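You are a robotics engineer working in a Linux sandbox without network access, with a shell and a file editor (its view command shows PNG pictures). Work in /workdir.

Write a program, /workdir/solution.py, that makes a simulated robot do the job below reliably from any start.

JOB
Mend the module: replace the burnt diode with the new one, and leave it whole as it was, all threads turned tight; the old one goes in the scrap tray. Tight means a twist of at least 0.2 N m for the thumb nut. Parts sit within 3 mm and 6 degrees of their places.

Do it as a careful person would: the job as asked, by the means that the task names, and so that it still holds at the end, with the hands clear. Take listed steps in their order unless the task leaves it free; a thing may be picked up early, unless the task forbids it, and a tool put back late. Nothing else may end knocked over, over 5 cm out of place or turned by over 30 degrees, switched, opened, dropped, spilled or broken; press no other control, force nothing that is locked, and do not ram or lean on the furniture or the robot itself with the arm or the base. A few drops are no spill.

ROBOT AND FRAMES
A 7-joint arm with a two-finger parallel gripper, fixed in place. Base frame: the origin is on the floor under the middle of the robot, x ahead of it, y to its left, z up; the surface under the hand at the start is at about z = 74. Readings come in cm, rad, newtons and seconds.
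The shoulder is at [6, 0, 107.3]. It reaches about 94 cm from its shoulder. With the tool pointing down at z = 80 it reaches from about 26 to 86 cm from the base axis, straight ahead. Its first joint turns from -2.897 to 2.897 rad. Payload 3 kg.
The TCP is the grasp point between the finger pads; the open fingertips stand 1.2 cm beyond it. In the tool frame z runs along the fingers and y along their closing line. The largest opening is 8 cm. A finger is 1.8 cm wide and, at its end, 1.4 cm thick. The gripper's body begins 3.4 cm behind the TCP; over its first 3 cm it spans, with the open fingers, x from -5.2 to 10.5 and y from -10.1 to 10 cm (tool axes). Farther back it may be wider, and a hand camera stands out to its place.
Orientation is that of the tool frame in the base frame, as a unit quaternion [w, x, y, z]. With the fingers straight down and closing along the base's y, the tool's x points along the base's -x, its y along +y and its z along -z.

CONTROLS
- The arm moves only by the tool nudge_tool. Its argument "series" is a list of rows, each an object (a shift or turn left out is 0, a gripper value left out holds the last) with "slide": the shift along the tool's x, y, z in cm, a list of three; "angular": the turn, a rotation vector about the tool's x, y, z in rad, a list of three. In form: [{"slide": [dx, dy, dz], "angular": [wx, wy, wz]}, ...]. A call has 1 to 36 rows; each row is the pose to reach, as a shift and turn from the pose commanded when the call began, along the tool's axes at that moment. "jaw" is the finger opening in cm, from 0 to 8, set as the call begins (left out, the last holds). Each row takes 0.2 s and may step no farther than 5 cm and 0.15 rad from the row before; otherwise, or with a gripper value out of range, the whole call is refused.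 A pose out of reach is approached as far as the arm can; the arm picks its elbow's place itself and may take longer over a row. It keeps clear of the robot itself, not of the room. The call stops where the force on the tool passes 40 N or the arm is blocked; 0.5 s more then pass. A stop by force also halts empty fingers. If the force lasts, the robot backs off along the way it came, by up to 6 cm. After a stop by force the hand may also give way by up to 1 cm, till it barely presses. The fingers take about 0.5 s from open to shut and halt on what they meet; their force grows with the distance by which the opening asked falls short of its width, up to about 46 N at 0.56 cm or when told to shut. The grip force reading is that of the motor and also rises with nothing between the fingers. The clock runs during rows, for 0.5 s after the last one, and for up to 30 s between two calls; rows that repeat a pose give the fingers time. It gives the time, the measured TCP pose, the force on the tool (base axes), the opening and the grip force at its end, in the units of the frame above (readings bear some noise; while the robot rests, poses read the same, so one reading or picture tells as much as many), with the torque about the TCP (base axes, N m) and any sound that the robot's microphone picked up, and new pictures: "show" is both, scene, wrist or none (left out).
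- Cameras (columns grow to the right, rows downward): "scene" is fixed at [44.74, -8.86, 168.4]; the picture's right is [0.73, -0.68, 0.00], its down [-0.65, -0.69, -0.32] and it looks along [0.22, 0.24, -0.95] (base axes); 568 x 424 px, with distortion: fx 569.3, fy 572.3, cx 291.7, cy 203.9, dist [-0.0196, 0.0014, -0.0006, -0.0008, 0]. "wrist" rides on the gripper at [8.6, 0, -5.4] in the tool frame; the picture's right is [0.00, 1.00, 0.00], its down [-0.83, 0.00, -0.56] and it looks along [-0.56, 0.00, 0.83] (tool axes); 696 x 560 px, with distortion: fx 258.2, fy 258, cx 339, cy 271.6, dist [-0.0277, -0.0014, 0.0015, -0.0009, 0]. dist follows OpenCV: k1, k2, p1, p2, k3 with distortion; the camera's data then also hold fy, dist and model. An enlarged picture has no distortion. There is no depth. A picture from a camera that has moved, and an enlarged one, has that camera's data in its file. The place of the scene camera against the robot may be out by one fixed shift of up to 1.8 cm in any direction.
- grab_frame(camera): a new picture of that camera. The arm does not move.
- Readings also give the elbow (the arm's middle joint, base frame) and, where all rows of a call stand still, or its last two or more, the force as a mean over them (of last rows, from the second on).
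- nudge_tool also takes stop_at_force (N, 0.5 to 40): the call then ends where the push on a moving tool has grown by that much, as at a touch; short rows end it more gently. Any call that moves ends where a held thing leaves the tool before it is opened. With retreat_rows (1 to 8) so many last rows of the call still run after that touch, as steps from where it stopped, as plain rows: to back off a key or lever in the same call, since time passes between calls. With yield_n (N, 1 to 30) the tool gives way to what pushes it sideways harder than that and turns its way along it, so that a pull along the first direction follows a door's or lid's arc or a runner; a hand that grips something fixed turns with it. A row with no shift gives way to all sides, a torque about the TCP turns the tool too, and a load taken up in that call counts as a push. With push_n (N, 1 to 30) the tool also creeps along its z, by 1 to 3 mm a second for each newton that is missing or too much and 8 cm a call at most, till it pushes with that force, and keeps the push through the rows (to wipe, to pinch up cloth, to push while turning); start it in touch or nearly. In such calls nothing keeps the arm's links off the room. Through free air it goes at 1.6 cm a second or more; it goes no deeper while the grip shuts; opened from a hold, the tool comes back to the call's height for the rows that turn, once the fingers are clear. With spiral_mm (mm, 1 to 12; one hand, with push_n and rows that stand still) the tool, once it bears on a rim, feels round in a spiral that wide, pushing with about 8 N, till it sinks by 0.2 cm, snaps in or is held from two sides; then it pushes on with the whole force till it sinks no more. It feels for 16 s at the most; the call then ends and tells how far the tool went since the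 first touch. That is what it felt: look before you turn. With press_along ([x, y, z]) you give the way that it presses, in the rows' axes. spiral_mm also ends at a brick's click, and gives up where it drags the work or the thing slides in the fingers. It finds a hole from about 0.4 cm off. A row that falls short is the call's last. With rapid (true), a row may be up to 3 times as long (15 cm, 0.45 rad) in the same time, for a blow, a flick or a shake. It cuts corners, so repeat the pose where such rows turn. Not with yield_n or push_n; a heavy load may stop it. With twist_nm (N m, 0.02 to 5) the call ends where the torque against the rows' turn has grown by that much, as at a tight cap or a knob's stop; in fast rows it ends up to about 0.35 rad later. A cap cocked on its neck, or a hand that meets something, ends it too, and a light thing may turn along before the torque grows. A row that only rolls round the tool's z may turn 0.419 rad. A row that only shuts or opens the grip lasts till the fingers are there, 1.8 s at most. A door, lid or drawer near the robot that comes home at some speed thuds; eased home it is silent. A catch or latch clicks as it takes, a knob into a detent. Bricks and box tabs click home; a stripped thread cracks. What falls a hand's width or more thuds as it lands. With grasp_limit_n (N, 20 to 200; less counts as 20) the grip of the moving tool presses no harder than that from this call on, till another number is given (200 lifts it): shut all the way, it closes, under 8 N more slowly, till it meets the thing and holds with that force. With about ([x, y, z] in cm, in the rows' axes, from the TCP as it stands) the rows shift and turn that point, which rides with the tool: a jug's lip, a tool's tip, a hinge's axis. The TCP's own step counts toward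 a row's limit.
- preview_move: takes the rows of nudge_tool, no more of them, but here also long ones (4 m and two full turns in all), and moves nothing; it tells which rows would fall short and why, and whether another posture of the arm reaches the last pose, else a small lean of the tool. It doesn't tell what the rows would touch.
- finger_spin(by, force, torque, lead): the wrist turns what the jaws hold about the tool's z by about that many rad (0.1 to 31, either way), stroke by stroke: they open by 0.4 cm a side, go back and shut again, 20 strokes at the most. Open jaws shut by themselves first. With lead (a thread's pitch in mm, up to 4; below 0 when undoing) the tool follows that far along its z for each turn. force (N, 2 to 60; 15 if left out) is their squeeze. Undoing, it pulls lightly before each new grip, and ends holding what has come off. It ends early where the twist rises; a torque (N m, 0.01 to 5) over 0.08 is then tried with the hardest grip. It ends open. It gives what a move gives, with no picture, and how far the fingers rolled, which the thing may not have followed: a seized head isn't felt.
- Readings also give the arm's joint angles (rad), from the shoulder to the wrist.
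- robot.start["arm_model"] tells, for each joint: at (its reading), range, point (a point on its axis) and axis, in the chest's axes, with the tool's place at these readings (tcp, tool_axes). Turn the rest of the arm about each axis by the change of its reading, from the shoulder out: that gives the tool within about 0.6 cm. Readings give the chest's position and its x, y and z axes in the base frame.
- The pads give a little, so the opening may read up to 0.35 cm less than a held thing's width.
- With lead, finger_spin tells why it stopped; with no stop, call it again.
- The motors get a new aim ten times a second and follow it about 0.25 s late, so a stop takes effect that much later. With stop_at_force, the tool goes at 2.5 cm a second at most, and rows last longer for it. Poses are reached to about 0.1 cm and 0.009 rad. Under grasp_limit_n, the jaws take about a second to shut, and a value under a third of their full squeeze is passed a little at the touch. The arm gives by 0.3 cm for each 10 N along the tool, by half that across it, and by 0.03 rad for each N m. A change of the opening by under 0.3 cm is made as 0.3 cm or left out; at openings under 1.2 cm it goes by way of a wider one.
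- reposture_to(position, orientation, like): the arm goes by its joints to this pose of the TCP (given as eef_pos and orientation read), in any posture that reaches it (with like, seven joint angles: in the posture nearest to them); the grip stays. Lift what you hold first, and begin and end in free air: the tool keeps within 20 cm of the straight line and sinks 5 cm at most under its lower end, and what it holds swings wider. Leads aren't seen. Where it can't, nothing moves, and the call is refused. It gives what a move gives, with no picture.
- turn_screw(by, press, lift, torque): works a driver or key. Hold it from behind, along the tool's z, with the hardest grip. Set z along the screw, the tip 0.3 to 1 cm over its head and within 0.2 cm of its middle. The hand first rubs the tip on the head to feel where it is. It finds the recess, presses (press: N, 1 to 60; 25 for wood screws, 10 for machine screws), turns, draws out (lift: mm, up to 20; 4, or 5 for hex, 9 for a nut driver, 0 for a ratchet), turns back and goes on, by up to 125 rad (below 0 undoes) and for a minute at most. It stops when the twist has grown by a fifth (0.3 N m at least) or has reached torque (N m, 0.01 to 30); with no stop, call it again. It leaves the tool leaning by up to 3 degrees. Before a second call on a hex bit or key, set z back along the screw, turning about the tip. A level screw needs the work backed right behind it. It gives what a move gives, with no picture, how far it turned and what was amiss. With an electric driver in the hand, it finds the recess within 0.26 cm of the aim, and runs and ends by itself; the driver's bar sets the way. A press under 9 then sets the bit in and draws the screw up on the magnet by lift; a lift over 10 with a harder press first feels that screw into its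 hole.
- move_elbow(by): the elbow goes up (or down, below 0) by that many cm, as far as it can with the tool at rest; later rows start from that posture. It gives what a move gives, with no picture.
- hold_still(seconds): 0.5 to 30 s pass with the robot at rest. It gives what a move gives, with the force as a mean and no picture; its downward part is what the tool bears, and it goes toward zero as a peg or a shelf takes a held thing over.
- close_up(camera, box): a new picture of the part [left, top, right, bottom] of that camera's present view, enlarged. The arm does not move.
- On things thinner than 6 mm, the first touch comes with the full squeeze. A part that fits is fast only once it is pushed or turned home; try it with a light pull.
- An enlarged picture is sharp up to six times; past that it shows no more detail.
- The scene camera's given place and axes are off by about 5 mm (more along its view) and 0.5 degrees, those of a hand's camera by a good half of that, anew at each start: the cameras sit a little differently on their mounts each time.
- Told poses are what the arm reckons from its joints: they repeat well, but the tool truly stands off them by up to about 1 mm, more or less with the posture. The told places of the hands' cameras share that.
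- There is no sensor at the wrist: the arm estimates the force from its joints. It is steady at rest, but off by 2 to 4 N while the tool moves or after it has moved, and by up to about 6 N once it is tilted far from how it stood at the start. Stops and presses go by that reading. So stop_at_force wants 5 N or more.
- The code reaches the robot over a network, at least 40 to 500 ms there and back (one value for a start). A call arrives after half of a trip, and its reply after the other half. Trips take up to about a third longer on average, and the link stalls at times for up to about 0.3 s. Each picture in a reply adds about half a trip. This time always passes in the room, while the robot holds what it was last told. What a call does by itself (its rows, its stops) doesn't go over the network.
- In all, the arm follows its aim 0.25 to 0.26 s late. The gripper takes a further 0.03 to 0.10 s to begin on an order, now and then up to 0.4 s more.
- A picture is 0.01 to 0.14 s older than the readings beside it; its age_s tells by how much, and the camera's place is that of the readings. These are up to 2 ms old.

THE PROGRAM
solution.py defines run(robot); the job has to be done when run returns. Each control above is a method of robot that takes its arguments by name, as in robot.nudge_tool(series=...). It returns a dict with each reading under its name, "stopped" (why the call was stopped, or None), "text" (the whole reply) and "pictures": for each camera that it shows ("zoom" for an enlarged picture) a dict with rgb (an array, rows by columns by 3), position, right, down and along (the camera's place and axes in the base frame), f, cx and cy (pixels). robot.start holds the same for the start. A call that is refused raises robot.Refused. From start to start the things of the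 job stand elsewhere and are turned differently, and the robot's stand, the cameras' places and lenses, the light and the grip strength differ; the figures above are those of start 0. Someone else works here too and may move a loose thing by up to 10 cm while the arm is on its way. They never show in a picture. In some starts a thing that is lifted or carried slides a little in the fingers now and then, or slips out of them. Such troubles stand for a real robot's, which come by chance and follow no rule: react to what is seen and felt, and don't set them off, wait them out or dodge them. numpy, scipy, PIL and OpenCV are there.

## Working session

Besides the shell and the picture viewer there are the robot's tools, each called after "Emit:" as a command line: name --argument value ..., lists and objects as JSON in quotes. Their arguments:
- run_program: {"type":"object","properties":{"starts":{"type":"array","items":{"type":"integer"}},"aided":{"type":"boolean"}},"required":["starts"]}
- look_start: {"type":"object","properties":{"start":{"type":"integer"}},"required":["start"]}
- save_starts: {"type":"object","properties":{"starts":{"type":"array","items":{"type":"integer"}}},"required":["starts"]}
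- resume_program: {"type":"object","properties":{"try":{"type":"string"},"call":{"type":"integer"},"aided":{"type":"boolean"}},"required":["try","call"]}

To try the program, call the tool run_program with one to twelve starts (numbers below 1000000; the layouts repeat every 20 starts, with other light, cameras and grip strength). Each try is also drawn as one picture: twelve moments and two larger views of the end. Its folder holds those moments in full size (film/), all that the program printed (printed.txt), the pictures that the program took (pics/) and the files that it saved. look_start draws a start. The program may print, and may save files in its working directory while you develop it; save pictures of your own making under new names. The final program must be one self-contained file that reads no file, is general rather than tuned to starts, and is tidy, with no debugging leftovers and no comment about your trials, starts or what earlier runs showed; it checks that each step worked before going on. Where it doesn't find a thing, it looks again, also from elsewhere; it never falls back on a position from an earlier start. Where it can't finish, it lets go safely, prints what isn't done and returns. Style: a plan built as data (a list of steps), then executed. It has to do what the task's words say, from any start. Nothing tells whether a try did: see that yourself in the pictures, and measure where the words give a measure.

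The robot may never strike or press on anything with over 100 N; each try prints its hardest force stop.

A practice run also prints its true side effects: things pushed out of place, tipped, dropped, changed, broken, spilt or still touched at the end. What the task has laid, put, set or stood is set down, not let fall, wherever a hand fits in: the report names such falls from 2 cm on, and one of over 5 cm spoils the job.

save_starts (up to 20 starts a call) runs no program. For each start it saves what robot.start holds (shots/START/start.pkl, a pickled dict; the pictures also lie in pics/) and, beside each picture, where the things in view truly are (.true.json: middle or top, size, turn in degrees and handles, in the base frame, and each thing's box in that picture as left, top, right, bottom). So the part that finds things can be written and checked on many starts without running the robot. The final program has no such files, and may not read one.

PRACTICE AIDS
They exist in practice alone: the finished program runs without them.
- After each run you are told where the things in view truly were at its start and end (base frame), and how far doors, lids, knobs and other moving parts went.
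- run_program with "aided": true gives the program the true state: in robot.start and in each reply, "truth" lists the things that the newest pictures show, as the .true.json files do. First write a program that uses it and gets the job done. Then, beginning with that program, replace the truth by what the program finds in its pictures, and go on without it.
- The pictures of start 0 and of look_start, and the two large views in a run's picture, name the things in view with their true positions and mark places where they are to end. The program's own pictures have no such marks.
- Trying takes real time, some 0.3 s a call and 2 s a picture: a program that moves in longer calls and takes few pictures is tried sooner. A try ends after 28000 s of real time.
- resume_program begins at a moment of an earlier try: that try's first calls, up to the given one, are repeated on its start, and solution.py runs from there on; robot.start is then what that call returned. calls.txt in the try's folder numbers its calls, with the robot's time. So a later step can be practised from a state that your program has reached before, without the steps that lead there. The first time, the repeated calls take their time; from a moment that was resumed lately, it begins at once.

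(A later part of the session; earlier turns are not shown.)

```bash
cd /workdir; cat src/f_eyes.py
```

```text
# ---------------------------------------------------------------------------------------------
# Looking for things
# ---------------------------------------------------------------------------------------------

ENOUGH_EDGES = 0.5
ENOUGH_COLOUR = 0.5
ENOUGH_LIKENESS = 0.25


class Eyes:
    """Takes the camera to where it can see, and keeps the bench up to date with what it sees."""

    def __init__(self, robot, bench):
        self.robot, self.bench, self.arm, self.module = robot, bench, bench.arm, bench.module
        self.lens = View(robot.start["pictures"]["wrist"])
        self.on_tool = inverse(self.arm.frame) @ self.lens.told
        self.mounting = np.eye(4)
        self.white = {camera: guess_white(picture["rgb"]) for camera, picture in robot.start["pictures"].items()}

    def _view(self, picture, but=None):
        hiders = [(self.arm.frame, box) for box in (PALM, *finger_boxes(self.arm.opening))]
        if self.bench.held not in (None, but):
            hiders.append((self.bench.held.frame, grown(self.bench.held.kind.bounds, 0.2)))
        return View(picture, self.white["wrist"], self.mounting, hiders)

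    def scene(self):
        return View(self.robot.grab_frame(camera="scene")["pictures"]["scene"], self.white["scene"])

    def wide(self):
        return self._view(self.robot.grab_frame(camera="wrist")["pictures"]["wrist"])

    def close(self, points, but=None):
        """An enlarged wrist picture that takes in some points."""
        pixels = self.lens.pixels(placed(inverse(self.arm.frame @ self.on_tool @ self.mounting), points))
        low, high = (np.clip(pick(pixels, 0), 0, self.lens.size) for pick in (np.min, np.max))
        size = self.lens.size * np.clip(((high - low) / self.lens.size).max(), 1 / 6, 0.9)
        corner = np.clip((low + high - size) / 2, 0, self.lens.size - size)
        box = [int(value) for value in (*corner, *corner + size)]
        return self._view(self.robot.close_up(camera="wrist", box=box)["pictures"]["zoom"], but)

    def close_to(self, thing, margin):
        return self.close(placed(thing.frame, corners(grown(thing.kind.bounds, margin))), thing)

    def hiders(self, *but):
        return [(thing.frame, box) for thing in self.bench.standing(*but) for box in thing.kind.shape.boxes]

    # ----- the module and its surroundings

    def _module_in(self, view):
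        seeds = blobs(view, MODULE, TABLE + 3) + blobs(view, NUT, TABLE + 6)
        seeds = [seed for index, seed in enumerate(seeds) if length(seed - SHOULDER) < 105
                 and all(length((seed - other)[:2]) > 4 for other in seeds[:index])]
        found = [search_colours([view], MODULE.shape, (*seed[:2], TABLE, 0), (7, 7, 0, np.pi / 2)) for seed in seeds]
        return max(found, key=lambda pair: pair[1], default=(None, 0.0))

    def _set_module(self, frame):
        """Of the module's two like poses, take the one nearer its last, or else facing away from the robot."""
        ahead = frame[:3, 3] - SHOULDER if self.module.local is None else self.module.frame[:3, 1]
        self.module.put(frame if frame[:3, 1] @ ahead > 0 else frame @ spin(np.pi))

    def find_module(self):
        here = bearing(self.arm.frame[:3, 3])
        for turn in (None, -0.7, 0.7, -1.3, 1.3, 0.0):
            if turn is not None:
                self.bench.travel(upright_tool(placed(spin(np.clip(here + turn, -2, 2)), (48, 0, TABLE + 32)), 0.8))
            frame, score = max(map(self._module_in, (self.scene(), self.wide())), key=lambda pair: pair[1])
            if score < ENOUGH_COLOUR + 0.05:
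                continue
            self._set_module(frame)
            self.bench.travel(self.over_box(22, -np.pi / 2))
            view = self.wide()
            frame, score = search_colours([view], MODULE.shape, (*frame[:3, 3], yaw_of(frame)), (4, 4, 0, 0.15))
            if score > ENOUGH_COLOUR:
                self._set_module(frame)
                self._measure_white(view)
                return
        raise Trouble("the module is not to be seen")

    def _measure_white(self, view):
        pixels = view.project(placed(self.module.frame, MODULE.shape.patches[0][1]))
        column, row = np.rint(pixels[view.colour_at("pale", pixels) > 0]).astype(int).T
        self.white["wrist"] = np.percentile(view.picture["rgb"][row, column], 70, axis=0)

    def over_box(self, height, turn=0.0):
        """Above the box, facing along it or turned from that."""
        point = placed(self.module.frame, (0, 0, height))
        tools = np.array([tool_at([*point, yaw_of(self.module.frame) + side, 0, 0]) for side in (0, np.pi)])
        return turn_about(point, turn * UP) @ tools[np.abs(posture(tools)[2]).argmin()]

    def look_round(self):
        """Pictures from above the box in all directions: wide ones, and enlarged ones of the box."""
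        wide, close = [], []
        for roll in np.linspace(2.3, -2.3, 4):
            self.bench.travel(upright_tool(placed(self.module.frame, (0, 0, 20)), roll))
            wide.append(self.wide())
            close.append(self.close(placed(self.module.frame, corners(grown(BOX_SPACE, 1.0)))))
        return wide, close

    def survey(self):
        """Find the module, learn from it how the wrist camera sits, and map what stands round it."""
        self.find_module()
        wide, close = self.look_round()
        lid = self.bench["lid"]
        seats = np.array([shift(z=LID_SEAT) @ spin(turn) for turn in (0, np.pi)])
        lid.mount(self.module, seats[colour_score(close, LID.shape, self.module.frame @ seats).argmax()])
        for name, stud in zip(("first nut", "second nut"), STUDS):
            self.bench[name].mount(self.module, shift(stud, 0, NUT_SEAT))
        self.bench.travel(self.over_box(12))
        close.append(self.close(placed(self.module.frame, corners(BOX_SPACE))))
        shape, guess = self.bench.assembly(), self.module.frame
        numbers, share = fit_edges(
            [(view, shape, lambda n, told=view.told: inverse(nudged(told, n[:6])) @ nudged(guess, n[6:]))
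             for view in close], (0.45, 0.45, 0.45, 0.009, 0.009, 0.009, 0.6, 0.6, 0, 0, 0, 0.025))
        if share < ENOUGH_EDGES:
            raise Trouble("the box does not look as a closed box should")
        self.mounting = nudged(np.eye(4), numbers)
        self.module.put(nudged(guess, numbers[6:]))
        self.map_table([View(view.picture, self.white["wrist"], self.mounting, view.hiders) for view in wide])

    def map_table(self, views):
        """Note the bare table and the large things in wide pictures, and where the new diode seems to be."""
        self.bench.overviews = views
        behind = (*placed(self.module.frame, (0, 24, 0)), yaw_of(self.module.frame))
        frame, score = search_colours(views, LEAFLET.shape, behind, (18, 18, 0, 0.5), trials=5000)
        if score > ENOUGH_COLOUR / 2:
            self.bench["leaflet"].put(frame)
        for name in ("scrap tray", "holder"):
            self.spot_large(self.bench[name], views)
        diode = self.bench["new diode"]
        if diode.local is None:
            spots = flat(self.spots(diode, view) for view in views)
            votes = [sum(length(spot - other) < 1.5 for other in spots) + self._alone(spot, views) for spot in spots]
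            if spots:
                diode.local = shift(*spots[np.argmax(votes)][:2], TABLE)

    def _alone(self, spot, views):
        """2 where there is table all round a spot, less where there is not."""
        around = spot * (1, 1, 0) + np.array([point for point, *_ in ring(2.5, TABLE, 16)])
        return 2 * np.max([view.colour_at("table", view.project(around)) for view in views], 0).mean()

    def spot_large(self, thing, views):
        """Find the tray or the holder in wide pictures by its colour. Tells whether it was found."""
        found = [search_colours([view], thing.kind.shape, (*spot[:2], TABLE, 0), (3, 3, 0, np.pi / 2))
                 for view in views for spot in self.spots(thing, view)]
        frame, score = max(found, key=lambda pair: pair[1], default=(None, 0.0))
        if score > ENOUGH_COLOUR:
            thing.put(frame)
        return score > ENOUGH_COLOUR

    def spots(self, thing, view):
        """Points in reach where a picture has a thing's colour and no other thing accounts for it."""
        others = self.bench.standing(thing)
        relief, leaflet, spots = Relief(others), self.bench["leaflet"], []
        for spot in blobs(view, thing.kind, TABLE):
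            ray = np.linspace(spot + (view.eye - spot) * 9 / (view.eye[2] - TABLE), spot, 91)
            spot = ray[np.argmax(ray[:, 2] < relief.at(ray) + max(thing.kind.middle, 0.1))]
            on_leaflet = leaflet.known and view.hidden(spot[None], [(leaflet.frame, box) for box in LEAFLET.solids])[0]
            taken = any(length((spot - other.middle)[:2]) < 1.6 for other in others if other.kind.lines)
            if length((spot - SHOULDER)[:2]) < 98 and self.bench.covers(spot) and not (on_leaflet or taken):
                spots.append(spot)
        return spots

    def inspect(self):
        """Look at the box from above and bring the module's pose up to date. Gives the picture."""
        for _ in range(4):
            before = self.module.frame
            self.bench.travel(self.over_box(12))
            view = self.close(placed(before, corners(BOX_SPACE)))
            frame, share = fit_pose([view], self.bench.assembly(), before, (0.7, 0.7, 0, 0, 0, 0.05))
            if share < ENOUGH_EDGES:
                self.find_module()
                continue
            self.module.put(frame)
            if gap(before, frame)[0] < 0.5:
                return view
        raise Trouble("the box does not look as it should")

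    def inspect_twice(self):
        """Pictures of the box from its end and from its side."""
        views = [self.inspect()]
        self.bench.travel(self.over_box(12, -np.pi / 2))
        return views + [self.close(placed(self.module.frame, corners(BOX_SPACE)))]

    def confirm_module(self):
        """With a part in the hand: see that the module still lies where it lay."""
        frame, share = fit_pose([self.wide()], self.bench.assembly(), self.module.frame, (1, 1, 0, 0, 0, 0.05))
        if share < ENOUGH_EDGES / 2 or gap(frame, self.module.frame)[0] > 0.5:
            self.find_module()
            raise Trouble("the module has moved")

    def read_diodes(self):
        """Tell the burnt diode from the sound ones, and which way their stripes point."""
        views = self.inspect_twice()
        seats = np.array([[shift(x, 0, DIODE_SEAT) @ spin(turn) for turn in (0, np.pi)] for x in SOCKETS])
        ways = colour_score(views, BURNT_DIODE.shape, self.module.frame @ seats.reshape(-1, 4, 4)).reshape(-1, 2)
        top = face(block(1.6, 1.1, 0, 2.7), 2, 1, 0.1)
        burns = np.array([np.mean([view.colour_at("burnt", view.project(placed(self.module.frame @ seat, top))) > 0
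                                   for view in views]) for seat in seats[:, 0]])
        order = np.argsort(-burns)
        if burns[order[0]] < 2 * burns[order[1]] + 0.05:
            raise Trouble("no diode stands out as burnt")
        for name, socket in zip(("burnt diode", "sound diode", "other sound diode"), order):
            self.bench[name].mount(self.module, seats[socket, ways[socket].argmax()])
        self.bench["new diode"].seat = seats[order[0], ways[order[1:]].sum(0).argmax()]

    def sits_right(self, part):
        """Tells whether a part is seen to sit on the module as it should."""
        views = self.inspect_twice()
        turns = (0.05, 0.05, 0.0 if part.kind is NUT else 0.05)
        frame, share = fit_pose(views, part.kind.shape, part.frame, (0.3, 0.3, 0.6, *turns), self.hiders(part))
        distance, angle = gap(frame, self.module.frame @ part.seat)
        return share > ENOUGH_EDGES and distance < 0.25 and angle < 0.09

    # ----- loose things

    def _fit_loose(self, views, thing, guess, reach, turn):
        """Fit a thing that lies about so. Gives its pose, the share of edges found and its colour score."""
        kind, upright = thing.kind, tilt_of(guess) < 0.6
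        turn = 0.0 if kind is NUT and upright else turn
        spreads, pivot = [(reach, reach, 0, 0, 0, turn)], shift(*placed(guess, (0, 0, kind.middle)))
        if kind.on_pins and upright:
            spreads, pivot = [*spreads, (reach, reach, 0, 0.3, 0, turn)], stood_up(guess)
        frame, share = fit_simplest(views, kind.shape, guess, spreads, self.hiders(thing), pivot)
        return frame, share, colour_score(views, kind.shape, frame[None])[0]

    def check(self, thing):
        """From where the hand is, bring a loose thing's pose up to date. Tells whether it was seen."""
        turn = 0.7 / max(length(thing.kind.bounds[1]), 4)
        frame, share, score = self._fit_loose([self.close_to(thing, 1.0)], thing, thing.frame, 0.7, turn)
        thing.known = share > ENOUGH_EDGES and score > 0.6 * ENOUGH_COLOUR
        if thing.known:
            thing.put(frame)
        return thing.known

    def check_in_hand(self, thing):
        """Bring up to date how a thing sits in the fingers. Tells whether that could be seen."""
        pivot = self.arm.frame @ shift(*placed(thing.local, (0, 0, thing.kind.middle)))
        spreads = np.outer((0.12, 0.4, 1), (0.6, 0.1, 0.6, 0.0, 0.2, 0.0 if thing.kind is NUT else 0.04))
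        frame, share = fit_simplest([self.close_to(thing, 0.8)], thing.kind.shape, thing.frame, spreads, pivot=pivot)
        if share > ENOUGH_EDGES:
            thing.put(frame, self.arm)
        return share > ENOUGH_EDGES

    def _search_areas(self, thing):
        """Where and how widely to look: where a thing was, where the scene camera shows its like, all round."""
        last = self.module.middle if thing.local is None else thing.middle
        if thing.local is not None:
            yield from ((last, reach) for reach in (4, 8, 13))
        spots = sorted(self.spots(thing, self.scene()), key=lambda spot: length(spot - last))
        yield from ((spot, 5) for spot in spots[:3])
        around = placed(self.module.frame, lattice((-33, -11, 11, 33), (-11, 11), [0.0]))
        yield from ((point, 13) for point in sorted(around, key=lambda point: length(point - last)))

    def _two_views(self, point, height, reach):
        """Enlarged pictures from two sides of what lies within some reach of a point."""
        views = []
        for turn in (-0.6, 0.9):
            station = self.bench.lookout(point, height, bearing(point) + turn)
            if station is not None:
                self.bench.travel(station)
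                views.append(self.close(point + corners(block(2 * reach, 2 * reach, -1.5, 2.0))))
        return views

    def find(self, thing):
        """Search the table for a loose thing."""
        thing.known = False
        size = length(thing.kind.bounds[1, :2])
        for point, reach in self._search_areas(thing):
            point = np.array([*point[:2], TABLE + 1])
            views = self._two_views(point, 7 + reach + size / 2, reach + size / 3)
            if not thing.kind.lines:
                if self.spot_large(thing, views):
                    return
                continue
            tried = []
            for frame, score in self._guesses(thing, views, point, reach + 3):
                spot = placed(frame, thing.kind.bounds.mean(0))
                if score > ENOUGH_LIKENESS and all(length(spot - other) > 2 for other in tried):
                    tried.append(spot)
                    if self._identify(thing, self._two_views(spot, 9, size + 1.3), frame):
                        return
        raise Trouble(f"the {thing.name} is not to be seen")

    def _guesses(self, thing, views, point, reach, starts=()):
        """The likeliest few poses of a thing within reach of a point, each with its score."""
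        if not views:
            return []
        kind, others, random = thing.kind, self.bench.standing(thing), np.random.default_rng(0)
        clues, relief = [Clues(view, others) for view in views], Relief(others)
        places = (*point, 0) + random.uniform(-1, 1, (int(600 * reach ** 2), 4)) * (reach, reach, 0, np.pi)
        places[:, 2] = relief.at(places) + 0.8
        hued = np.max([view.colour_at(kind.colour, view.project(places[:, :3])) for view in clues], 0) > 0
        places = places[(hued | (kind is LID)) & (places[:, 2] < TABLE + 9)][:int(1000 * kind.bounds[1, 0]) + 3000]
        if thing.seat is not None:
            starts = [*starts, *(shift(z=up) @ self.module.frame @ thing.seat for up in (0, 0.3, 0.6))]
        frames = [*starts, *flat(relief.lay(kind, rest, places) for rest in kind.rests if len(places))]
        if not frames:
            return []

        def score(frames, width, most):
            doubt = relief.oddness(kind, frames) + 0.006 * length(frames[:, :2, 3] - point[:2], axis=1)
            return likeness(clues, kind.shape, frames, width, most) - min(reach / 8, 1) * doubt

        frames = np.vstack(breed(kind, np.array(frames), score)[:, None] @ kind.lookalikes)
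        frames = best_apart(kind, frames, score(frames, 0.1, np.inf), 4)
        return list(zip(frames, score(frames, 0.1, np.inf)))

    def _identify(self, thing, views, guess):
        """Tells whether close pictures show a thing about as guessed; if so, notes just how it lies."""
        kind, fits = thing.kind, []
        relief, hiders = Relief(self.bench.standing(thing)), self.hiders(thing)
        for frame, score in self._guesses(thing, views, placed(guess, kind.bounds.mean(0)), 1.5, [guess]):
            pivot = shift(*placed(frame, kind.bounds.mean(0)))
            turn = 0.3 / length(kind.bounds[1, :2])
            frame = plain_nut(frame) if kind is NUT else frame
            free, share = fit_pose(views, kind.shape, frame, (0.2, 0.2, 0.2, 0.1, turn, turn), hiders, pivot)
            level = self.bench.settled(thing, [free])[0]
            if np.less(gap(level, free), (0.8, 0.35)).all():
                level, level_share = fit_pose(views, kind.shape, level, (0.2, 0.2, 0, 0, 0, turn), hiders, pivot)
                free, share = (level, level_share) if level_share > share - 0.06 else (free, share)
            fits.append((share + score, share, score, free))
        _, share, score, frame = max(fits, key=lambda fit: fit[0], default=(0, 0, 0, None))
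        if share < ENOUGH_EDGES or score < ENOUGH_LIKENESS:
            return False
        self.bench.note(thing, frame)
        return True
```

```bash
cd /workdir; cat src/g_job.py
```

```text
# ---------------------------------------------------------------------------------------------
# The work
# ---------------------------------------------------------------------------------------------

STROKE = 4.6
STROKE_ADVANCE = THREAD_PITCH * STROKE / (2 * np.pi)
NUT_WIDTH, NUT_SQUEEZE = NUT.lines[0].width, 2.3
NUT_OPENING = NUT_WIDTH + FINGER_PLAY
TIGHTENING_TORQUE = 0.4


class Job:
    """Each step takes up from whatever state it finds, and ends with an empty hand."""

    def __init__(self, robot):
        self.arm = Arm(robot)
        self.bench = Bench(self.arm)
        self.eyes = Eyes(robot, self.bench)
        self.module = self.bench.module

    # ----- picking and placing

    def lose(self, thing):
        """Note that a thing is not where it was thought to be."""
        thing.put(thing.frame)
        thing.known = False

    def reach_for(self, thing, grip):
        """Bring the open fingers down round a thing."""
        self.bench.travel(grip.approach, grip.opening)
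        if self.arm.feel_down(grip.tool, up=upward(grip.tool)) > 0.3:
            self.lose(thing)
            raise Trouble(f"the fingers met something on their way to the {thing.name}")

    def seize(self, thing, grip):
        """Shut the fingers on a thing and lift it clear."""
        self.arm.set_jaw(0)
        if abs(self.arm.opening - grip.width + 0.08) > 0.3:
            self.lose(thing)
            self.let_go(grip.opening)
            raise Trouble(f"the fingers missed the {thing.name}")
        miss = (inverse(grip.tool) @ self.arm.frame)[:3, 3] * (1, 0, 1)
        thing.put(self.arm.frame @ inverse(grip.hold @ shift(*miss)), self.arm)
        self.arm.carrying = True
        self.lift()

    def lift(self):
        room = self.bench.room([self.arm.aim], self.arm.opening, margin=0.5)[0]
        self.arm.rise(np.clip(1.2 - room, 2, 8), step=0.6)

    def let_go(self, opening):
        self.arm.set_jaw(opening)
        self.arm.move(shift(*HOVER * upward(self.arm.aim)) @ self.arm.aim, step=1.0)

    def pick(self, thing, places=None):
        for _ in range(5):
            self.locate(thing)
            if thing.base is self.module:
                self.eyes.inspect()
            else:
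                before, grip = thing.frame, self.bench.plan_grip(thing, places)
                self.bench.travel(grip.approach, min(grip.opening + 2, 8))
                if not self.eyes.check(thing) or gap(before, thing.frame)[0] > 0.5:
                    continue
            grip = self.bench.plan_grip(thing, places)
            self.reach_for(thing, grip)
            self.seize(thing, grip)
            return
        raise Trouble(f"the {thing.name} does not stay in one place")

    def hover(self, thing, places, height):
        """Hold a thing so high over the best of some places. Gives that place, or None if none suits its hold."""
        for _ in range(3):
            goal, before = self.bench.choose(thing, places), thing.local
            if goal is None:
                return None
            self.bench.travel(shift(z=height) @ goal @ inverse(thing.local))
            if not self.eyes.check_in_hand(thing):
                raise Trouble(f"the {thing.name} has turned in the fingers")
            if gap(before, thing.local)[1] < 0.05:
                break
        return goal

    def bring(self, thing, places, height):
        """Fetch a thing to above one of some places, changing grip on the way where that is needed."""
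        for _ in range(8):
            if not self.bench.held:
                self.locate(thing)
                if places.base is self.module and thing.base is None:
                    self.eyes.inspect()
                self.pick(thing, places)
            goal = self.hover(thing, places, height)
            if goal is not None:
                return goal
            if may_pivot(thing.kind, inverse(thing.local)):
                self.pivot(thing)
            else:
                self.set_down(thing, self.bench.stopovers(thing, places))
        raise Trouble(f"no grip on the {thing.name} suits its place")

    def lower(self, thing, goal):
        """Sink a held thing on to a place till it bears. Gives how far above the place it has stopped."""
        return self.arm.feel_down(goal @ inverse(thing.local), beyond=0.7)

    def stand(self, thing, goal):
        """Bring a held thing to bear on the level place under it."""
        if self.lower(thing, goal) > 0.6:
            raise Trouble(f"something is in the way under the {thing.name}")

    def leave(self, thing, goal):
        """Let go of a thing that bears on a place. If it tips from there, it has to be looked for."""
        opening, rest = thing.kind.opening(inverse(thing.local)), self.bench.settled(thing, [goal])[0]
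        thing.put(rest)
        thing.known = gap(rest, goal)[1] < 0.1 and not (thing.kind.on_pins and tilt_of(rest) < 0.1)
        self.let_go(opening)

    def pivot(self, diode):
        """Stand a diode on its pins and turn the loosened fingers upright round it."""
        line = diode.kind.lines[0]
        hold = min(holds_of(diode.kind, [0.0], [line]), key=lambda hold: gap(hold, inverse(diode.local))[1])
        goal = self.hover(diode, self.bench.footings(diode, hold), HOVER - 1)
        if goal is None:
            raise Trouble(f"there is no place to stand the {diode.name} on")
        self.stand(diode, goal)
        diode.put(goal)
        diode.known = False
        self.arm.set_jaw(line.width + 0.45)
        self.arm.move(goal @ hold, step=0.5)
        self.seize(diode, Grip(goal @ hold, hold, line.width, line.width + FINGER_PLAY))

    def set_down(self, thing, places):
        goal = self.hover(thing, places, HOVER - 1)
        if goal is None:
            raise Trouble(f"the {thing.name} can't be set down as it is held")
        self.stand(thing, goal)
        self.leave(thing, goal)
        self.locate(thing)

    def put_aside(self, thing):
        if not self.bench.held:
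            self.pick(thing)
        self.set_down(thing, self.bench.parking(thing))

    def clear_box_of(self, part):
        """If a part has fallen on the box, put it aside."""
        self.locate(part)
        points = placed(inverse(self.module.frame) @ part.frame, surface(part.kind.bounds, 0.5))
        if part.base is None and (np.abs(points) < BOX_BASE[1])[:, :2].all(1).any():
            self.put_aside(part)

    def seat(self, part, places, height, force):
        """Fetch a part and lower it on to the module, pressing it home with this force if it stops short."""
        self.clear_box_of(part)
        goal = self.bring(part, places, height)
        self.eyes.confirm_module()
        if self.lower(part, goal) > 0.15:
            self.arm.press_down(force)
        if part.kind in (LID, SINK):
            self.lower(part, shift(z=goal[2, 3] - part.frame[2, 3]) @ part.frame)
        if abs(part.frame[2, 3] - goal[2, 3]) > 0.22:
            raise Trouble(f"the {part.name} does not go home")

    # ----- nuts

    def over_stud(self, nut, roll):
        return upright_tool(nut.middle + GRIP_DEPTH * UP, roll)

    def swing_back(self, nut, angle):
        """Roll the open fingers round a nut, ready for the next stroke."""
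        self.arm.stroke(angle, nut.middle + GRIP_DEPTH * UP, NUT_OPENING)
        self.arm.trim()

    def turn(self, nut, angle, squeeze=NUT_SQUEEZE):
        """One stroke on a nut; an angle below 0 undoes it."""
        nut.local = shift(z=-STROKE_ADVANCE * angle / STROKE) @ nut.local
        self.arm.stroke(angle, nut.middle + GRIP_DEPTH * UP, squeeze)
        if abs(self.arm.opening - NUT_WIDTH) > 0.3:
            self.lose(nut)
            raise Trouble(f"the fingers missed the {nut.name}")

    def unscrew(self, nut):
        self.eyes.inspect()
        hold = holds_of(NUT, [0.0])[0]
        self.reach_for(nut, Grip(self.over_stud(nut, STROKE / 2), hold, NUT_WIDTH, NUT_OPENING))
        squeeze = 0
        while nut.local[2, 3] + STROKE_ADVANCE < NUT_FREE:
            self.turn(nut, -STROKE, squeeze)
            self.swing_back(nut, STROKE)
            squeeze = NUT_SQUEEZE
        for _ in range(6):
            self.arm.move(self.over_stud(nut, STROKE / 2))
            if "come off" in self.arm.spin_fingers(by=-10, force=30, lead=-10 * THREAD_PITCH):
                self.seize(nut, Grip(self.arm.frame, hold, NUT_WIDTH, NUT_OPENING))
                return
        raise Trouble(f"the {nut.name} does not come off")

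    def start_thread(self, nut):
        """Set a nut on its stud and give it the first stroke, about its own axis."""
        free = shift(z=NUT_FREE - NUT_SEAT) @ nut.seat
        places = Places(self.module, np.array([free @ spin(turn) for turn in NUT.twins]),
                        most_lean=0.15, best_roll=0.3 - STROKE / 2)
        self.seat(nut, places, 2.0, 8)
        tool, axis = self.arm.aim, nut.middle
        angle = STROKE / 2 - posture(tool)[2]
        shares = np.linspace(0, 1, int(angle / 0.14) + 2)[1:]
        self.arm.follow([shift(z=-0.08 - STROKE_ADVANCE * share) @ turn_about(axis, -angle * share * UP) @ tool
                         for share in shares])
        nut.put(self.module.frame @ shift(z=-STROKE_ADVANCE * angle / STROKE) @ free, self.module)
        self.arm.set_jaw(NUT_OPENING)
        self.arm.move(self.over_stud(nut, STROKE / 2))

    def run_down(self, nut):
        """Turn a started nut down and tight."""
        while nut.local[2, 3] - STROKE_ADVANCE > NUT_SEAT:
            self.swing_back(nut, -STROKE)
            self.turn(nut, STROKE)
        self.swing_back(nut, -STROKE)
        nut.local = nut.seat
        for _ in range(5):
            self.arm.move(self.over_stud(nut, -STROKE / 2))
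            told = self.arm.spin_fingers(by=12, force=50, lead=10 * THREAD_PITCH, torque=TIGHTENING_TORQUE)
            if "twist at the wrist rose" in told or "turns too hard" in told:
                self.let_go(NUT_OPENING)
                return
        raise Trouble(f"the {nut.name} does not come tight")

    # ----- the steps of the plan

    def survey(self):
        self.eyes.survey()

    def locate(self, thing):
        if not thing.known:
            self.eyes.find(thing)

    def take_off_nut(self, nut):
        self.locate(nut)
        if nut.base is self.module:
            self.unscrew(nut)
        self.put_aside(nut)

    def read_sink(self):
        sink = self.bench["heat sink"]
        sink.mount(self.module, shift(z=SINK_SEAT))
        if not self.eyes.sits_right(sink):
            self.lose(sink)
            self.locate(sink)

    def read_diodes(self):
        self.eyes.read_diodes()

    def scrap(self, diode):
        tray = self.bench["scrap tray"]
        lies = [spin(turn) @ diode.kind.resting(rest) for turn in np.arange(8) * np.pi / 4 for rest in diode.kind.rests]
        for _ in range(5):
            self.locate(tray)
            self.locate(diode)
            if diode.base is None and (np.abs(placed(inverse(tray.frame), diode.middle)) < TRAY.bounds[1]).all():
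                return
            before = tray.frame
            goal = self.bring(diode, Places(tray, shift(z=TRAY_FLOOR) @ np.array(lies)), HOVER + 1)
            tray.known = self.eyes.spot_large(tray, [self.eyes.wide()])
            if tray.known and gap(before, tray.frame)[0] < 1.5:
                self.stand(diode, goal)
                self.leave(diode, goal)
                diode.known = False
        raise Trouble(f"the {diode.name} is not in the tray")

    def verify(self, part):
        if not self.eyes.sits_right(part):
            self.lose(part)
            raise Trouble(f"the {part.name} does not sit right")

    def fit(self, part, force):
        self.seat(part, Places(self.module, part.seat[None], most_lean=0.25), STUD_TOP + 0.8 - part.seat[2, 3], force)
        opening = part.kind.opening(inverse(part.local))
        part.mount(self.module, part.seat)
        self.let_go(opening)
        self.verify(part)

    def screw_on(self, nut):
        self.locate(nut)
        if nut.base is self.module:
            self.take_off_nut(nut)
        self.start_thread(nut)
        self.run_down(nut)
        self.verify(nut)

    def withdraw(self):
        point = self.arm.aim[:3, 3] * (0.8, 0.8, 0) + (TABLE + 25) * UP
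        self.bench.travel(upright_tool(point, np.clip(self.arm.roll, -2, 2)))

    # ----- after a trouble

    def lay_down(self, thing):
        """Lower a thing on to a free spot however it sits in the fingers."""
        spots, _ = self.bench.free_spots(thing, yaw_of(inverse(self.module.frame) @ thing.frame), 1)
        for spot in self.module.frame @ spots:
            self.bench.travel(shift(*spot[:3, 3] + 7 * UP - thing.middle) @ self.arm.aim)
        self.arm.feel_down(shift(z=TABLE + 1.3 - self.arm.aim[2, 3]) @ self.arm.aim)

    def recover(self, may_hold_on):
        """Get back into free air, with an empty hand or with a part that is seen to be well held."""
        thing = self.bench.held
        if self.arm.carrying:
            self.lift()
            if may_hold_on and self.eyes.check_in_hand(thing):
                self.eyes.inspect()
                return
            if attempt(self.put_aside, thing, troubles=Trouble):
                return
        if self.arm.carrying:
            self.lay_down(thing)
        if self.bench.held:
            self.lose(thing)
        self.let_go(min(self.arm.opening + FINGER_PLAY, 8))


@dataclass
class Step:
    words: str
    action: object
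    thing: str = None
    settings: tuple = ()


PLAN = [
    Step("survey the table", Job.survey),
    Step("find the scrap tray", Job.locate, "scrap tray"),
    Step("find the new diode", Job.locate, "new diode"),
    Step("take off the first thumb nut", Job.take_off_nut, "first nut"),
    Step("take off the second thumb nut", Job.take_off_nut, "second nut"),
    Step("take off the lid", Job.put_aside, "lid"),
    Step("look at the heat sink", Job.read_sink),
    Step("take off the heat sink", Job.put_aside, "heat sink"),
    Step("look at the diodes", Job.read_diodes),
    Step("put the burnt diode in the scrap tray", Job.scrap, "burnt diode"),
    Step("plug in the new diode", Job.fit, "new diode", (24,)),
    Step("put the heat sink back", Job.fit, "heat sink", (8,)),
    Step("put the lid back", Job.fit, "lid", (8,)),
    Step("screw the second thumb nut on tight", Job.screw_on, "second nut"),
    Step("screw the first thumb nut on tight", Job.screw_on, "first nut"),
]
ATTEMPTS = 6


def attempt(action, *arguments, troubles):
    """Tells whether an action went through; prints why if it did not."""
    try:
        action(*arguments)
    except troubles as trouble:
        print(f"  trouble: {trouble}")
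        return False
    return True


def carry_out(job, step, troubles):
    things = [job.bench[step.thing]] if step.thing else []
    for count in range(ATTEMPTS):
        if attempt(step.action, job, *things, *step.settings, troubles=troubles):
            return True
        if not any(attempt(job.recover, count % 2 + again == 0, troubles=troubles) for again in range(ATTEMPTS)):
            break
    return False


def run(robot):
    job, troubles = Job(robot), (Trouble, robot.Refused)
    for index, step in enumerate(PLAN):
        print(step.words)
        if not carry_out(job, step, troubles):
            print("Not done: " + "; ".join(later.words for later in PLAN[index:]))
            break
    else:
        print("The module is mended.")
    attempt(job.withdraw, troubles=troubles)
```

```bash
cd /workdir; cat src/c_vision.py; cat dev/mk.sh dev/q2.py dev/drop.py
```

```text
# ---------------------------------------------------------------------------------------------
# Pictures
# ---------------------------------------------------------------------------------------------


def soft_step(values, middle, width):
    return np.tanh((values - middle) / width)


def guess_white(rgb):
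    """How white paper may look in a picture, from the tint of its bright, nearly grey parts."""
    pixels = cv2.blur(rgb.astype(np.float32), (5, 5))[::4, ::4].reshape(-1, 3) + 1
    tint = pixels / pixels[:, 1:2]
    grey = (np.abs(np.log(tint[:, 0] / tint[:, 2]) - 0.05) < 0.25) & (pixels.max(1) < 250)
    if grey.sum() < 50:
        return np.full(3, 190.0)
    return 190.0 * np.median(tint[grey & (pixels[:, 1] >= np.median(pixels[grey, 1]))], axis=0)


class View:
    """A picture with its camera. Hiders are (pose, box) pairs that stand before the lens."""

    def __init__(self, picture, white=175.0, mounting=np.eye(4), hiders=()):
        self.picture = picture
        self.rgb = (picture["rgb"] * (175.0 / white)).astype(np.float32)
        self.size = np.array(self.rgb.shape[1::-1])
        self.told = np.eye(4)
        axes = np.column_stack([picture[name] for name in ("right", "down", "along")])
        self.told[:3, :3] = Rotation.from_matrix(axes).as_matrix()
        self.told[:3, 3] = picture["position"]
        self.camera = self.told @ mounting
        self.focal = np.array([picture["f"], picture.get("fy", picture["f"])])
        self.centre = np.array([picture["cx"], picture["cy"]])
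        self.distortion = picture.get("dist", np.zeros(5))
        self.hiders = list(hiders)

    @property
    def eye(self):
        return self.camera[:3, 3]

    def pixels(self, local):
        """Pixels of points given in the camera's frame."""
        flat = np.clip(local[..., :2] / np.maximum(local[..., 2:], 1e-3), -2.0, 2.0)
        x, y = flat[..., 0], flat[..., 1]
        k1, k2, p1, p2 = self.distortion[:4]
        r2 = x * x + y * y
        radial = 1 + k1 * r2 + k2 * r2 * r2
        bent = np.stack([x * radial + 2 * p1 * x * y + p2 * (r2 + 2 * x * x),
                         y * radial + p1 * (r2 + 2 * y * y) + 2 * p2 * x * y], -1)
        return bent * self.focal + self.centre

    def project(self, points):
        return self.pixels(placed(inverse(self.camera), points))

    def holds(self, pixels, border=0):
        return ((pixels >= border) & (pixels <= self.size - 1 - border)).all(-1)

    def on_level(self, pixel, z):
        """Where the ray through a pixel meets a level plane, or None."""
        matrix = np.array([[self.focal[0], 0, self.centre[0]], [0, self.focal[1], self.centre[1]], [0, 0, 1]])
        flat = cv2.undistortPoints(np.array([[pixel]], float), matrix, np.array(self.distortion, float))
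        ray = self.camera[:3, :3] @ (*flat[0, 0], 1.0)
        return self.eye + ray * (z - self.eye[2]) / ray[2] if ray[2] < -0.2 else None

    def scale_at(self, point):
        """Pixels for each cm at a point."""
        return self.focal[0] / max(placed(inverse(self.camera), point)[2], 1.0)

    def hidden(self, points, hiders=()):
        """Which points lie behind a box."""
        result = np.zeros(len(points), bool)
        for frame, box in [*self.hiders, *hiders]:
            back = inverse(frame)
            start = placed(back, points)
            ray = placed(back, self.eye) - start
            ray = ray / length(ray, axis=1, keepdims=True) + 1e-9
            crossings = (box[:, None] + np.array([0.03, -0.03])[:, None, None] - start) / ray
            result |= crossings.max(0).min(1) > np.maximum(crossings.min(0).max(1), 0.05)
        return result

    def covered(self, boxes):
        """Which pixels lie within the outline of one of some (pose, box) pairs."""
        mask = np.zeros(self.rgb.shape[:2], np.uint8)
        for frame, box in boxes:
            local = placed(inverse(self.camera) @ frame, lattice(*np.linspace(*box, 5).T))
            if (local[:, 2] > 0.5).sum() > 2:
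                pixels = self.pixels(local[local[:, 2] > 0.5])
                cv2.fillConvexPoly(mask, cv2.convexHull(np.rint(pixels).astype(np.int32)), 1)
        return mask > 0

    @cached_property
    def colours(self):
        """By name, how well each pixel suits a colour, from -1 to 1; 0 where it is hidden."""
        smooth = cv2.GaussianBlur(self.rgb, (0, 0), 0.9)
        red, green, blue = np.moveaxis(np.log(smooth + 6), -1, 0)
        level = smooth.max(-1)
        warmth, yellowness = red - blue, 2 * green - red - blue
        neutral = soft_step(0.2, np.abs(warmth), 0.06)
        gold = np.minimum(soft_step(warmth, 0.8, 0.12), soft_step(yellowness, 0.25, 0.1))
        dark = np.min([soft_step(76, level, 12), -gold, soft_step(0.45, warmth * (level / 50) ** 2, 0.1)], 0)
        burnt = np.minimum(soft_step(red - green, 0.33, 0.06), soft_step(0.1, yellowness, 0.1))
        colours = {
            "gold": gold,
            "not gold": -gold,
            "table": np.min([soft_step(warmth, 0.25, 0.06), -gold, -dark], 0),
            "pale": np.minimum(neutral, soft_step(level, 85, 15)),
            "metal": np.minimum(neutral, soft_step(level, 30, 8)),
            "stripe": np.minimum(soft_step(0.35, np.abs(warmth), 0.08), soft_step(level, 55, 12)),
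            "dark": dark,
            "blue": np.minimum(soft_step(-warmth, 0.55, 0.12), soft_step(level, 60, 12)),
            "burnt": burnt,
            "scorched": np.maximum(burnt, dark),
        }
        shown = ~self.covered(self.hiders)
        return {name: value * shown for name, value in colours.items()}

    def read(self, image, pixels, *layers):
        """The values of an image of this picture's size at some pixels; 0 outside it."""
        column, row = np.moveaxis(np.clip(np.rint(pixels).astype(int), 0, self.size - 1), -1, 0)
        return image[(*layers, row, column)] * self.holds(pixels)

    def colour_at(self, name, pixels):
        return self.read(self.colours[name], pixels)


class Clues(View):
    """A picture's colours and edges, less those that some things at known places account for."""
    WAYS = 8

    def __init__(self, view, things):
        vars(self).update(vars(view), colours=dict(view.colours), nearnesses={})
        for name, likes in (("gold", ["gold"]), ("dark", ["dark", "scorched"])):
            known = self.covered((thing.frame, box) for thing in things if thing.kind.colour in likes
                                 for box in thing.kind.coloured or [thing.kind.bounds])
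            self.colours[name] = np.minimum(self.colours[name], np.where(known, 0.3, 1.0))
        self.colours["scorched"] = np.maximum(self.colours["burnt"], self.colours["dark"])
        edges, ways = self._edges()
        edges &= np.take_along_axis(self._outlines(things), np.rint(ways[None]).astype(int) % self.WAYS, 0)[0] == 0
        layers = [edges & (np.abs((ways - way + self.WAYS / 2) % self.WAYS - self.WAYS / 2) < 0.76)
                  for way in range(self.WAYS)]
        self.gaps = np.array([cv2.distanceTransform(np.uint8(~layer), cv2.DIST_L2, 3) for layer in layers])

    def way_of(self, runs):
        """The directions of lines in the picture, counted in eighths of a half turn."""
        return np.arctan2(runs[..., 1], runs[..., 0]) * self.WAYS / np.pi

    def _edges(self):
        """Which pixels lie on an edge that stands out of the grain, and which way it runs there."""
        grey = cv2.GaussianBlur(self.rgb.mean(2), (0, 0), 1.2)
        slopes = np.array([cv2.Sobel(grey, cv2.CV_32F, *order) for order in ((1, 0), (0, 1))])
        faintest = 2 * np.median(np.hypot(*slopes)) + 0.064 * (grey + 25)
        edges = cv2.Canny(*np.int16(100 * slopes / faintest), 100, 200, L2gradient=True) > 0
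        return edges & ~self.covered(self.hiders), self.way_of(np.dstack([-slopes[1], slopes[0]]))

    def _outlines(self, things):
        """For each direction, 1 at the pixels near which one of the things has an edge that runs so."""
        layers = np.zeros((self.WAYS, *self.rgb.shape[:2]), np.uint8)
        for thing in things:
            for shape in (thing.kind.shape, thing.kind.details):
                middles = placed(thing.frame, shape.points)
                ends = [self.project(placed(thing.frame, shape.points + side * shape.spans)) for side in (-0.5, 0.5)]
                shown = self.holds(ends[0], -100) & ~self.hidden(middles, [(thing.frame, box) for box in shape.boxes])
                for middle, start, end in zip(middles[shown], *np.rint(ends).astype(int)[:, shown].tolist()):
                    way = int(np.floor(self.way_of(np.subtract(end, start))))
                    for layer in (way % self.WAYS, (way + 1) % self.WAYS):
                        cv2.line(layers[layer], start, end, 1, max(4, int(0.35 * self.scale_at(middle))))
        return layers

    def nearness(self, width):
        """For each direction, how near each pixel is to an edge that runs so, less the mean of all directions."""
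        width = max(round(width), 1.5)
        if width not in self.nearnesses:
            near = 1 / (1 + (self.gaps / width) ** 2)
            self.nearnesses[width] = near - 0.8 * near.mean(0)
        return self.nearnesses[width]


# ---------------------------------------------------------------------------------------------
# Fitting a shape's edges to pictures
# ---------------------------------------------------------------------------------------------


class EdgeScan:
    """The edges that a picture shows on short lines across a shape's visible edges."""

    def __init__(self, view, shape, local, reach, hiders):
        frame = view.camera @ local
        world = placed(frame, shape.points)
        sight = view.eye - world
        sight /= length(sight, axis=1, keepdims=True)
        shown = shape.shown(sight @ frame[:3, :3])
        pixels = view.pixels(placed(local, shape.points))
        along = view.pixels(placed(local, shape.points + 0.02 * shape.directions)) - pixels
        self.scale = view.focal[0] / np.maximum(placed(local, shape.points)[:, 2], 1.0)
        keep = shown & view.holds(pixels, 5) & (length(along, axis=1) > 0.004 * self.scale)
        keep[keep] = ~view.hidden(world[keep], [*hiders, *((frame, box) for box in shape.boxes)])
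        self.view, self.points, self.start = view, shape.points[keep], pixels[keep]
        self.scale = float(np.median(self.scale[keep])) if keep.any() else 1.0
        along = along[keep] / length(along[keep], axis=1, keepdims=True)
        self.across = along[:, ::-1] * (1, -1)
        self.half = int(np.clip(reach * self.scale, 6, 160)) + 4
        self.strength = self.position = np.zeros((0, 2 * self.half + 1))
        if keep.any():
            self._read(along)

    def _read(self, along):
        steps = np.arange(-self.half, self.half + 1)
        lines = self.start[:, None] + steps[None, :, None] * self.across[:, None]
        profile = np.mean([cv2.remap(self.view.rgb, (lines + side * along[:, None]).astype(np.float32), None,
                                     cv2.INTER_LINEAR, borderMode=cv2.BORDER_REPLICATE)
                           for side in np.linspace(-3, 3, 5)], 0)
        slope = length(ndimage.gaussian_filter1d(profile, 1.1, axis=1, order=1), axis=2)
        contrast = slope / (ndimage.uniform_filter1d(profile.mean(2), 9, axis=1) + 25)
        before, after = np.roll(slope, 1, 1), np.roll(slope, -1, 1)
        peak = (slope >= before) & (slope > after) & (contrast > 0.022)
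        self.strength = np.where(peak, contrast ** 2 / (contrast ** 2 + 0.05 ** 2), 0.0)
        self.position = steps + 0.5 * (before - after) / np.minimum(before - 2 * slope + after, -1e-6)

    def offsets(self, local):
        """How far across its line each sample falls with the shape at this pose, in pixels."""
        return ((self.view.pixels(placed(local, self.points)) - self.start) * self.across).sum(1)

    def blurred(self, width):
        """Edge strength along each line, each edge spread over a width given in cm."""
        spread = max(width * self.scale, 1.2)
        steps = np.arange(-int(2 * spread), int(2 * spread) + 1)
        fall = -(steps / spread)[None] ** 2 / 2
        return np.exp(ndimage.grey_dilation(np.log(self.strength + 1e-3), structure=fall))

    def nearest(self, offsets, width):
        """For each sample, the miss to the edge that suits it best, and the weight of that match."""
        misses = np.where(self.strength > 0, self.position - offsets[:, None], 1e3)
        weights = self.strength / (1 + (misses / max(width * self.scale, 1.0)) ** 2) ** 2
        best = (np.arange(len(offsets)), weights.argmax(1))
        return misses[best], weights[best]


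def fit_edges(sightings, spread, hiders=()):
    """Find the numbers that lay the shapes' edges on the pictures' edges.

    A sighting is (view, shape, placing); placing(numbers) is the shape's pose in the camera's frame.
    Each number starts at 0 and may be out by about its spread. Gives the numbers and the share of
    the visible edges that were found.
    """
    spread = np.array(spread, float)
    free = np.flatnonzero(spread)
    numbers = np.zeros(len(spread))

    def scanned(reach):
        scans = [(EdgeScan(view, shape, placing(numbers), reach, hiders), placing)
                 for view, shape, placing in sightings]
        return [(scan, placing) for scan, placing in scans if len(scan.points)]

    def slopes(scan, placing):
        here = scan.offsets(placing(numbers))
        steps = np.diag(spread)[free] * 1e-3
        return here, np.column_stack([(scan.offsets(placing(numbers + step)) - here) * 1e3 for step in steps])

    def doubt(scans):
        return max(np.percentile(length(slopes(*pair)[1], axis=1), 80) / pair[0].scale for pair in scans)

    scans = scanned(0.1)
    if sum(len(scan.points) for scan, _ in scans) < 12:
        return numbers, 0.0
    reach = doubt(scans)
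    scans = scanned(2.2 * reach)
    numbers[free] = spread[free] * best_match([(scan, slopes(scan, placing)[1]) for scan, placing in scans], reach)
    share = 0.0
    for width in (0.08, 0.04, 0.025):
        scans = scanned(4 * width)
        for _ in range(4 if scans else 0):
            stiffness, pull, found = np.eye(len(free)), -numbers[free] / spread[free], []
            for scan, placing in scans:
                here, slope = slopes(scan, placing)
                misses, weights = scan.nearest(here, width)
                found.append(weights > 0.12)
                weighted = slope.T * weights / max(width * scan.scale, 1.0) ** 2
                stiffness += weighted @ slope
                pull += weighted @ misses
            numbers[free] += spread[free] * np.linalg.solve(stiffness, pull)
            share = np.concatenate(found).mean()
    return numbers, share


def best_match(scans, reach):
    """Search, from coarse to fine, for the change (in spreads) that puts the most samples on edges."""
    random = np.random.default_rng(0)
    count = scans[0][1].shape[1]
    trials = random.uniform(-1.3, 1.3, (4000, count))
    for step in 0.25 * 0.55 ** np.arange(6):
        score = -(trials ** 2).sum(1) * 0.01 * sum(len(slope) for _, slope in scans) / count
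        for scan, slope in scans:
            every = max(1, len(slope) // 250)
            strength = scan.blurred(max(step * reach * 0.6, 0.02))[::every]
            columns = np.clip(np.rint(trials @ slope[::every].T).astype(int) + scan.half, 0, 2 * scan.half)
            score += every * strength[np.arange(len(strength)), columns].sum(1)
        best = trials[np.argsort(-score)[:40]]
        trials = np.vstack([best, np.repeat(best, 40, 0) + random.normal(0, step * 0.6, (1600, count))])
    return best[0]


def fit_pose(views, shape, guess, spread, hiders=(), pivot=None):
    """The pose near a guess at which a shape suits the pictures, and the share of edges found.

    The spread is of shifts along and turns about the axes of the pivot: level ones if none is given.
    """
    pivot = shift(*guess[:3, 3]) if pivot is None else pivot
    rest = inverse(pivot) @ guess
    sightings = [(view, shape, lambda numbers, base=inverse(view.camera) @ pivot: nudged(base, numbers) @ rest)
                 for view in views]
    numbers, share = fit_edges(sightings, spread, hiders)
    return nudged(pivot, numbers) @ rest, share


def fit_simplest(views, shape, guess, spreads, hiders=(), pivot=None):
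    """Of fits with more and more freedom, the first that is about as good as any."""
    fits = [fit_pose(views, shape, guess, spread, hiders, pivot) for spread in spreads]
    best = max(share for _, share in fits)
    return next(fit for fit in fits if fit[1] > best - 0.08)


# ---------------------------------------------------------------------------------------------
# Searching
# ---------------------------------------------------------------------------------------------


def blobs(view, kind, z):
    """Where on a level plane the picture has spots of a kind's colour and size."""
    mask = cv2.morphologyEx((view.colours[kind.colour] > 0.01).astype(np.uint8), cv2.MORPH_CLOSE, np.ones((2, 2)))
    _, _, stats, centres = cv2.connectedComponentsWithStats(mask)
    spots = []
    for count, centre in zip(stats[1:, cv2.CC_STAT_AREA], centres[1:]):
        point = view.on_level(centre, z) if count >= 10 else None
        if point is not None:
            local = placed(inverse(view.camera), point)
            area = count / view.scale_at(point) ** 2 * local[2] / length(local)
            if kind.area[0] <= area <= kind.area[1]:
                spots.append(point)
    return spots


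def colour_score(views, shape, frames, most=np.inf):
    """For each of many poses, how well the shape's colours suit the pictures, from -1 to 1."""
    every = int(sum(len(patch[1]) for patch in shape.patches) / most) + 1
    total, weight = 0.0, 1e-6
    for view in views:
        for colour, points, normal, area in shape.patches:
            world = carried(frames, points[len(points[:every]) // 2::every])
            sight = view.eye - world.mean(1)
            facing = (frames[:, :3, :3] @ normal * sight).sum(1) / length(sight, axis=1)
            shown = area * len(points) * np.maximum(facing, 0)
            if shown.any():
                total += shown * view.colour_at(colour, view.project(world)).mean(1)
                weight += shown
    return total / weight


def edge_score(clues, shape, frames, width, most):
    """For each of many poses, the share of the shape's edges that pictures show within about a width."""
    some = slice(None, None, int(len(shape.points) / most) + 1)
    total, count = 0.0, 1e-6
    for view in clues:
        local = np.float32(inverse(view.camera) @ frames)
        points, ends = (carried(local, np.float32(shape.points + step * shape.directions)[some]) for step in (0, 0.1))
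        sight = -local[:, None, :3, 3] @ local[:, :3, :3]
        shown = shape.shown(sight / length(sight, axis=2, keepdims=True), some)
        ways = np.rint(view.way_of(ends * points[..., 2:] - points * ends[..., 2:])).astype(int) % view.WAYS
        nearness = view.nearness(width * view.scale_at(np.median(frames[:, :3, 3], 0)))
        total += (shown * view.read(nearness, view.pixels(points), ways)).sum(1)
        count += shown.sum(1)
    return total / count


def likeness(clues, shape, frames, width, most=np.inf):
    """Edges and colours together, judged by so many points at most."""
    return np.concatenate([edge_score(clues, shape, some, width, most) + 0.3 * colour_score(clues, shape, some, most / 2)
                           for some in np.split(frames, range(2000, len(frames), 2000))])


def best_apart(kind, frames, scores, count):
    """Of many poses of a thing, the best few that differ from each other."""
    frames = frames[np.argsort(-scores)[:3000]]
    marks = carried(frames, np.diag(kind.bounds[1] * (kind is not NUT, 0, 1)))
    chosen, left = [], np.ones(len(frames), bool)
    while left.any() and len(chosen) < count:
        chosen.append(left.argmax())
        left &= length(marks - marks[chosen[-1]], axis=2).max(1) > 1.0
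    return frames[chosen]


def breed(kind, frames, score):
    """From many poses of a thing, work towards the few that score best. Gives them, the best first."""
    random, size, centre = np.random.default_rng(0), np.ptp(kind.bounds, axis=0), shift(*kind.bounds.mean(0))
    spread = np.array([0.7, 0.7, 0.7, *1.75 / np.hypot(np.roll(size, 1), np.roll(size, 2))])
    step = 0.25 + 0.025 * size[0]
    tilts = random.normal(0, 2 * step, (len(frames), 6)) * spread * (0, 0, 0, 1, 1, 1)
    frames = np.vstack([frames, frames @ centre @ poses(tilts) @ inverse(centre)])
    frames = best_apart(kind, frames, score(frames, step, 80), 60)
    for count in (40, 30, 20, 12, 8, 6, 5, 4):
        changes = random.normal(0, step, (100, 6)) * spread * (random.random((100, 6)) < 0.6)
        trials = frames[:, None] @ centre @ poses(np.vstack([np.zeros(6), changes])) @ inverse(centre)
        scores = score(trials.reshape(-1, 4, 4), 0.7 * step, 150).reshape(len(frames), -1)
        frames = best_apart(kind, trials[np.arange(len(trials)), scores.argmax(1)], scores.max(1), count)
        step *= 0.75
    return frames


def search_colours(views, shape, place, spread, lying=np.eye(4), trials=1000):
    """The best level pose within a spread of a place (both x, y, z, yaw), and its score."""
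    random = np.random.default_rng(0)
    spread = np.array(spread, float)
    places = place + random.uniform(-1, 1, (trials, 4)) * spread
    for step in 0.15 * 0.5 ** np.arange(5):
        scores = colour_score(views, shape, level_poses(places) @ lying)
        best = places[np.argsort(-scores)[:10]]
        places = np.vstack([best, np.repeat(best, 15, 0) + random.normal(0, step, (150, 4)) * spread])
    return level_poses(best[:1])[0] @ lying, scores.max()


#!/bin/bash
cd /workdir; cat src/*.py $1 dev/wrap.py > solution.py; python -c "import ast;ast.parse(open('solution.py').read())"
from dd import *
r=drops('020_start2')[-1]; b,t=bench_of(r); M=b.module.frame
for n in ('lid','heat sink','first nut','second nut','burnt diode','sound diode','other sound diode'): b[n].known=False
b.overviews=views(r,"wide"); t.seat=shift(0,0,DIODE_SEAT); P=Places(b.module,t.seat[None],most_lean=.25)
t.put(M@shift(-11,-5,.6)@DIODE.resting(DIODE.rests[1]))
t0=time.time(); S=b.stopovers(t,P); print(time.time()-t0,len(S.local),len(hand_points(3)))
up=np.round(S.local[:,2,:3],2)
for u in np.unique(up,axis=0): print(u,S.costs[(up==u).all(1)].min())
for rest in DIODE.rests+DIODE.slants:
    H=[(k,l,h) for k,line in enumerate(DIODE.lines[:2]) for l in range(-180,180,5) for h in holds_of(DIODE,[np.radians(l)],[line])[:1]]
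    fr=np.array([M@shift(-11,-5,.6+dz)@spin(a)@DIODE.resting(rest) for dz in (0.3,) for a in NUT.twins])
    c=b.effort(t,fr[:,None]@np.array([h for _,_,h in H]),3.1).min(0)
    print(np.round(rest,2),[[ (min(x),max(x)) for x in [[l for (k,l,_),cc in zip(H,c) if k==kk and np.isfinite(cc)]] if x] for kk in (0,1)])

# ---- practice only: lets carried things fall
import os as _os, pickle as _pk
_D=dict(rows=None,rng=None,plan=None)
_follow=Arm.follow
def _dfollow(self,tools,**options):
    if self.carrying and _D['rows'] is not None and not options:
        if _D['rows']<len(tools):
            k=_D['rows']; _D['rows']=None
            if k: _follow(self,tools[:k])
            self.carrying=False; log('!!!! DROP',_S['job'].bench.held.name,self.frame[:3,3])
            _follow(self,[self.aim]*2,jaw=min(8,self.opening+1.5)); _follow(self,tools[k:k+2]); raise Trouble('induced drop')
        _D['rows']-=len(tools)
    return _follow(self,tools,**options)
Arm.follow=_dfollow
```

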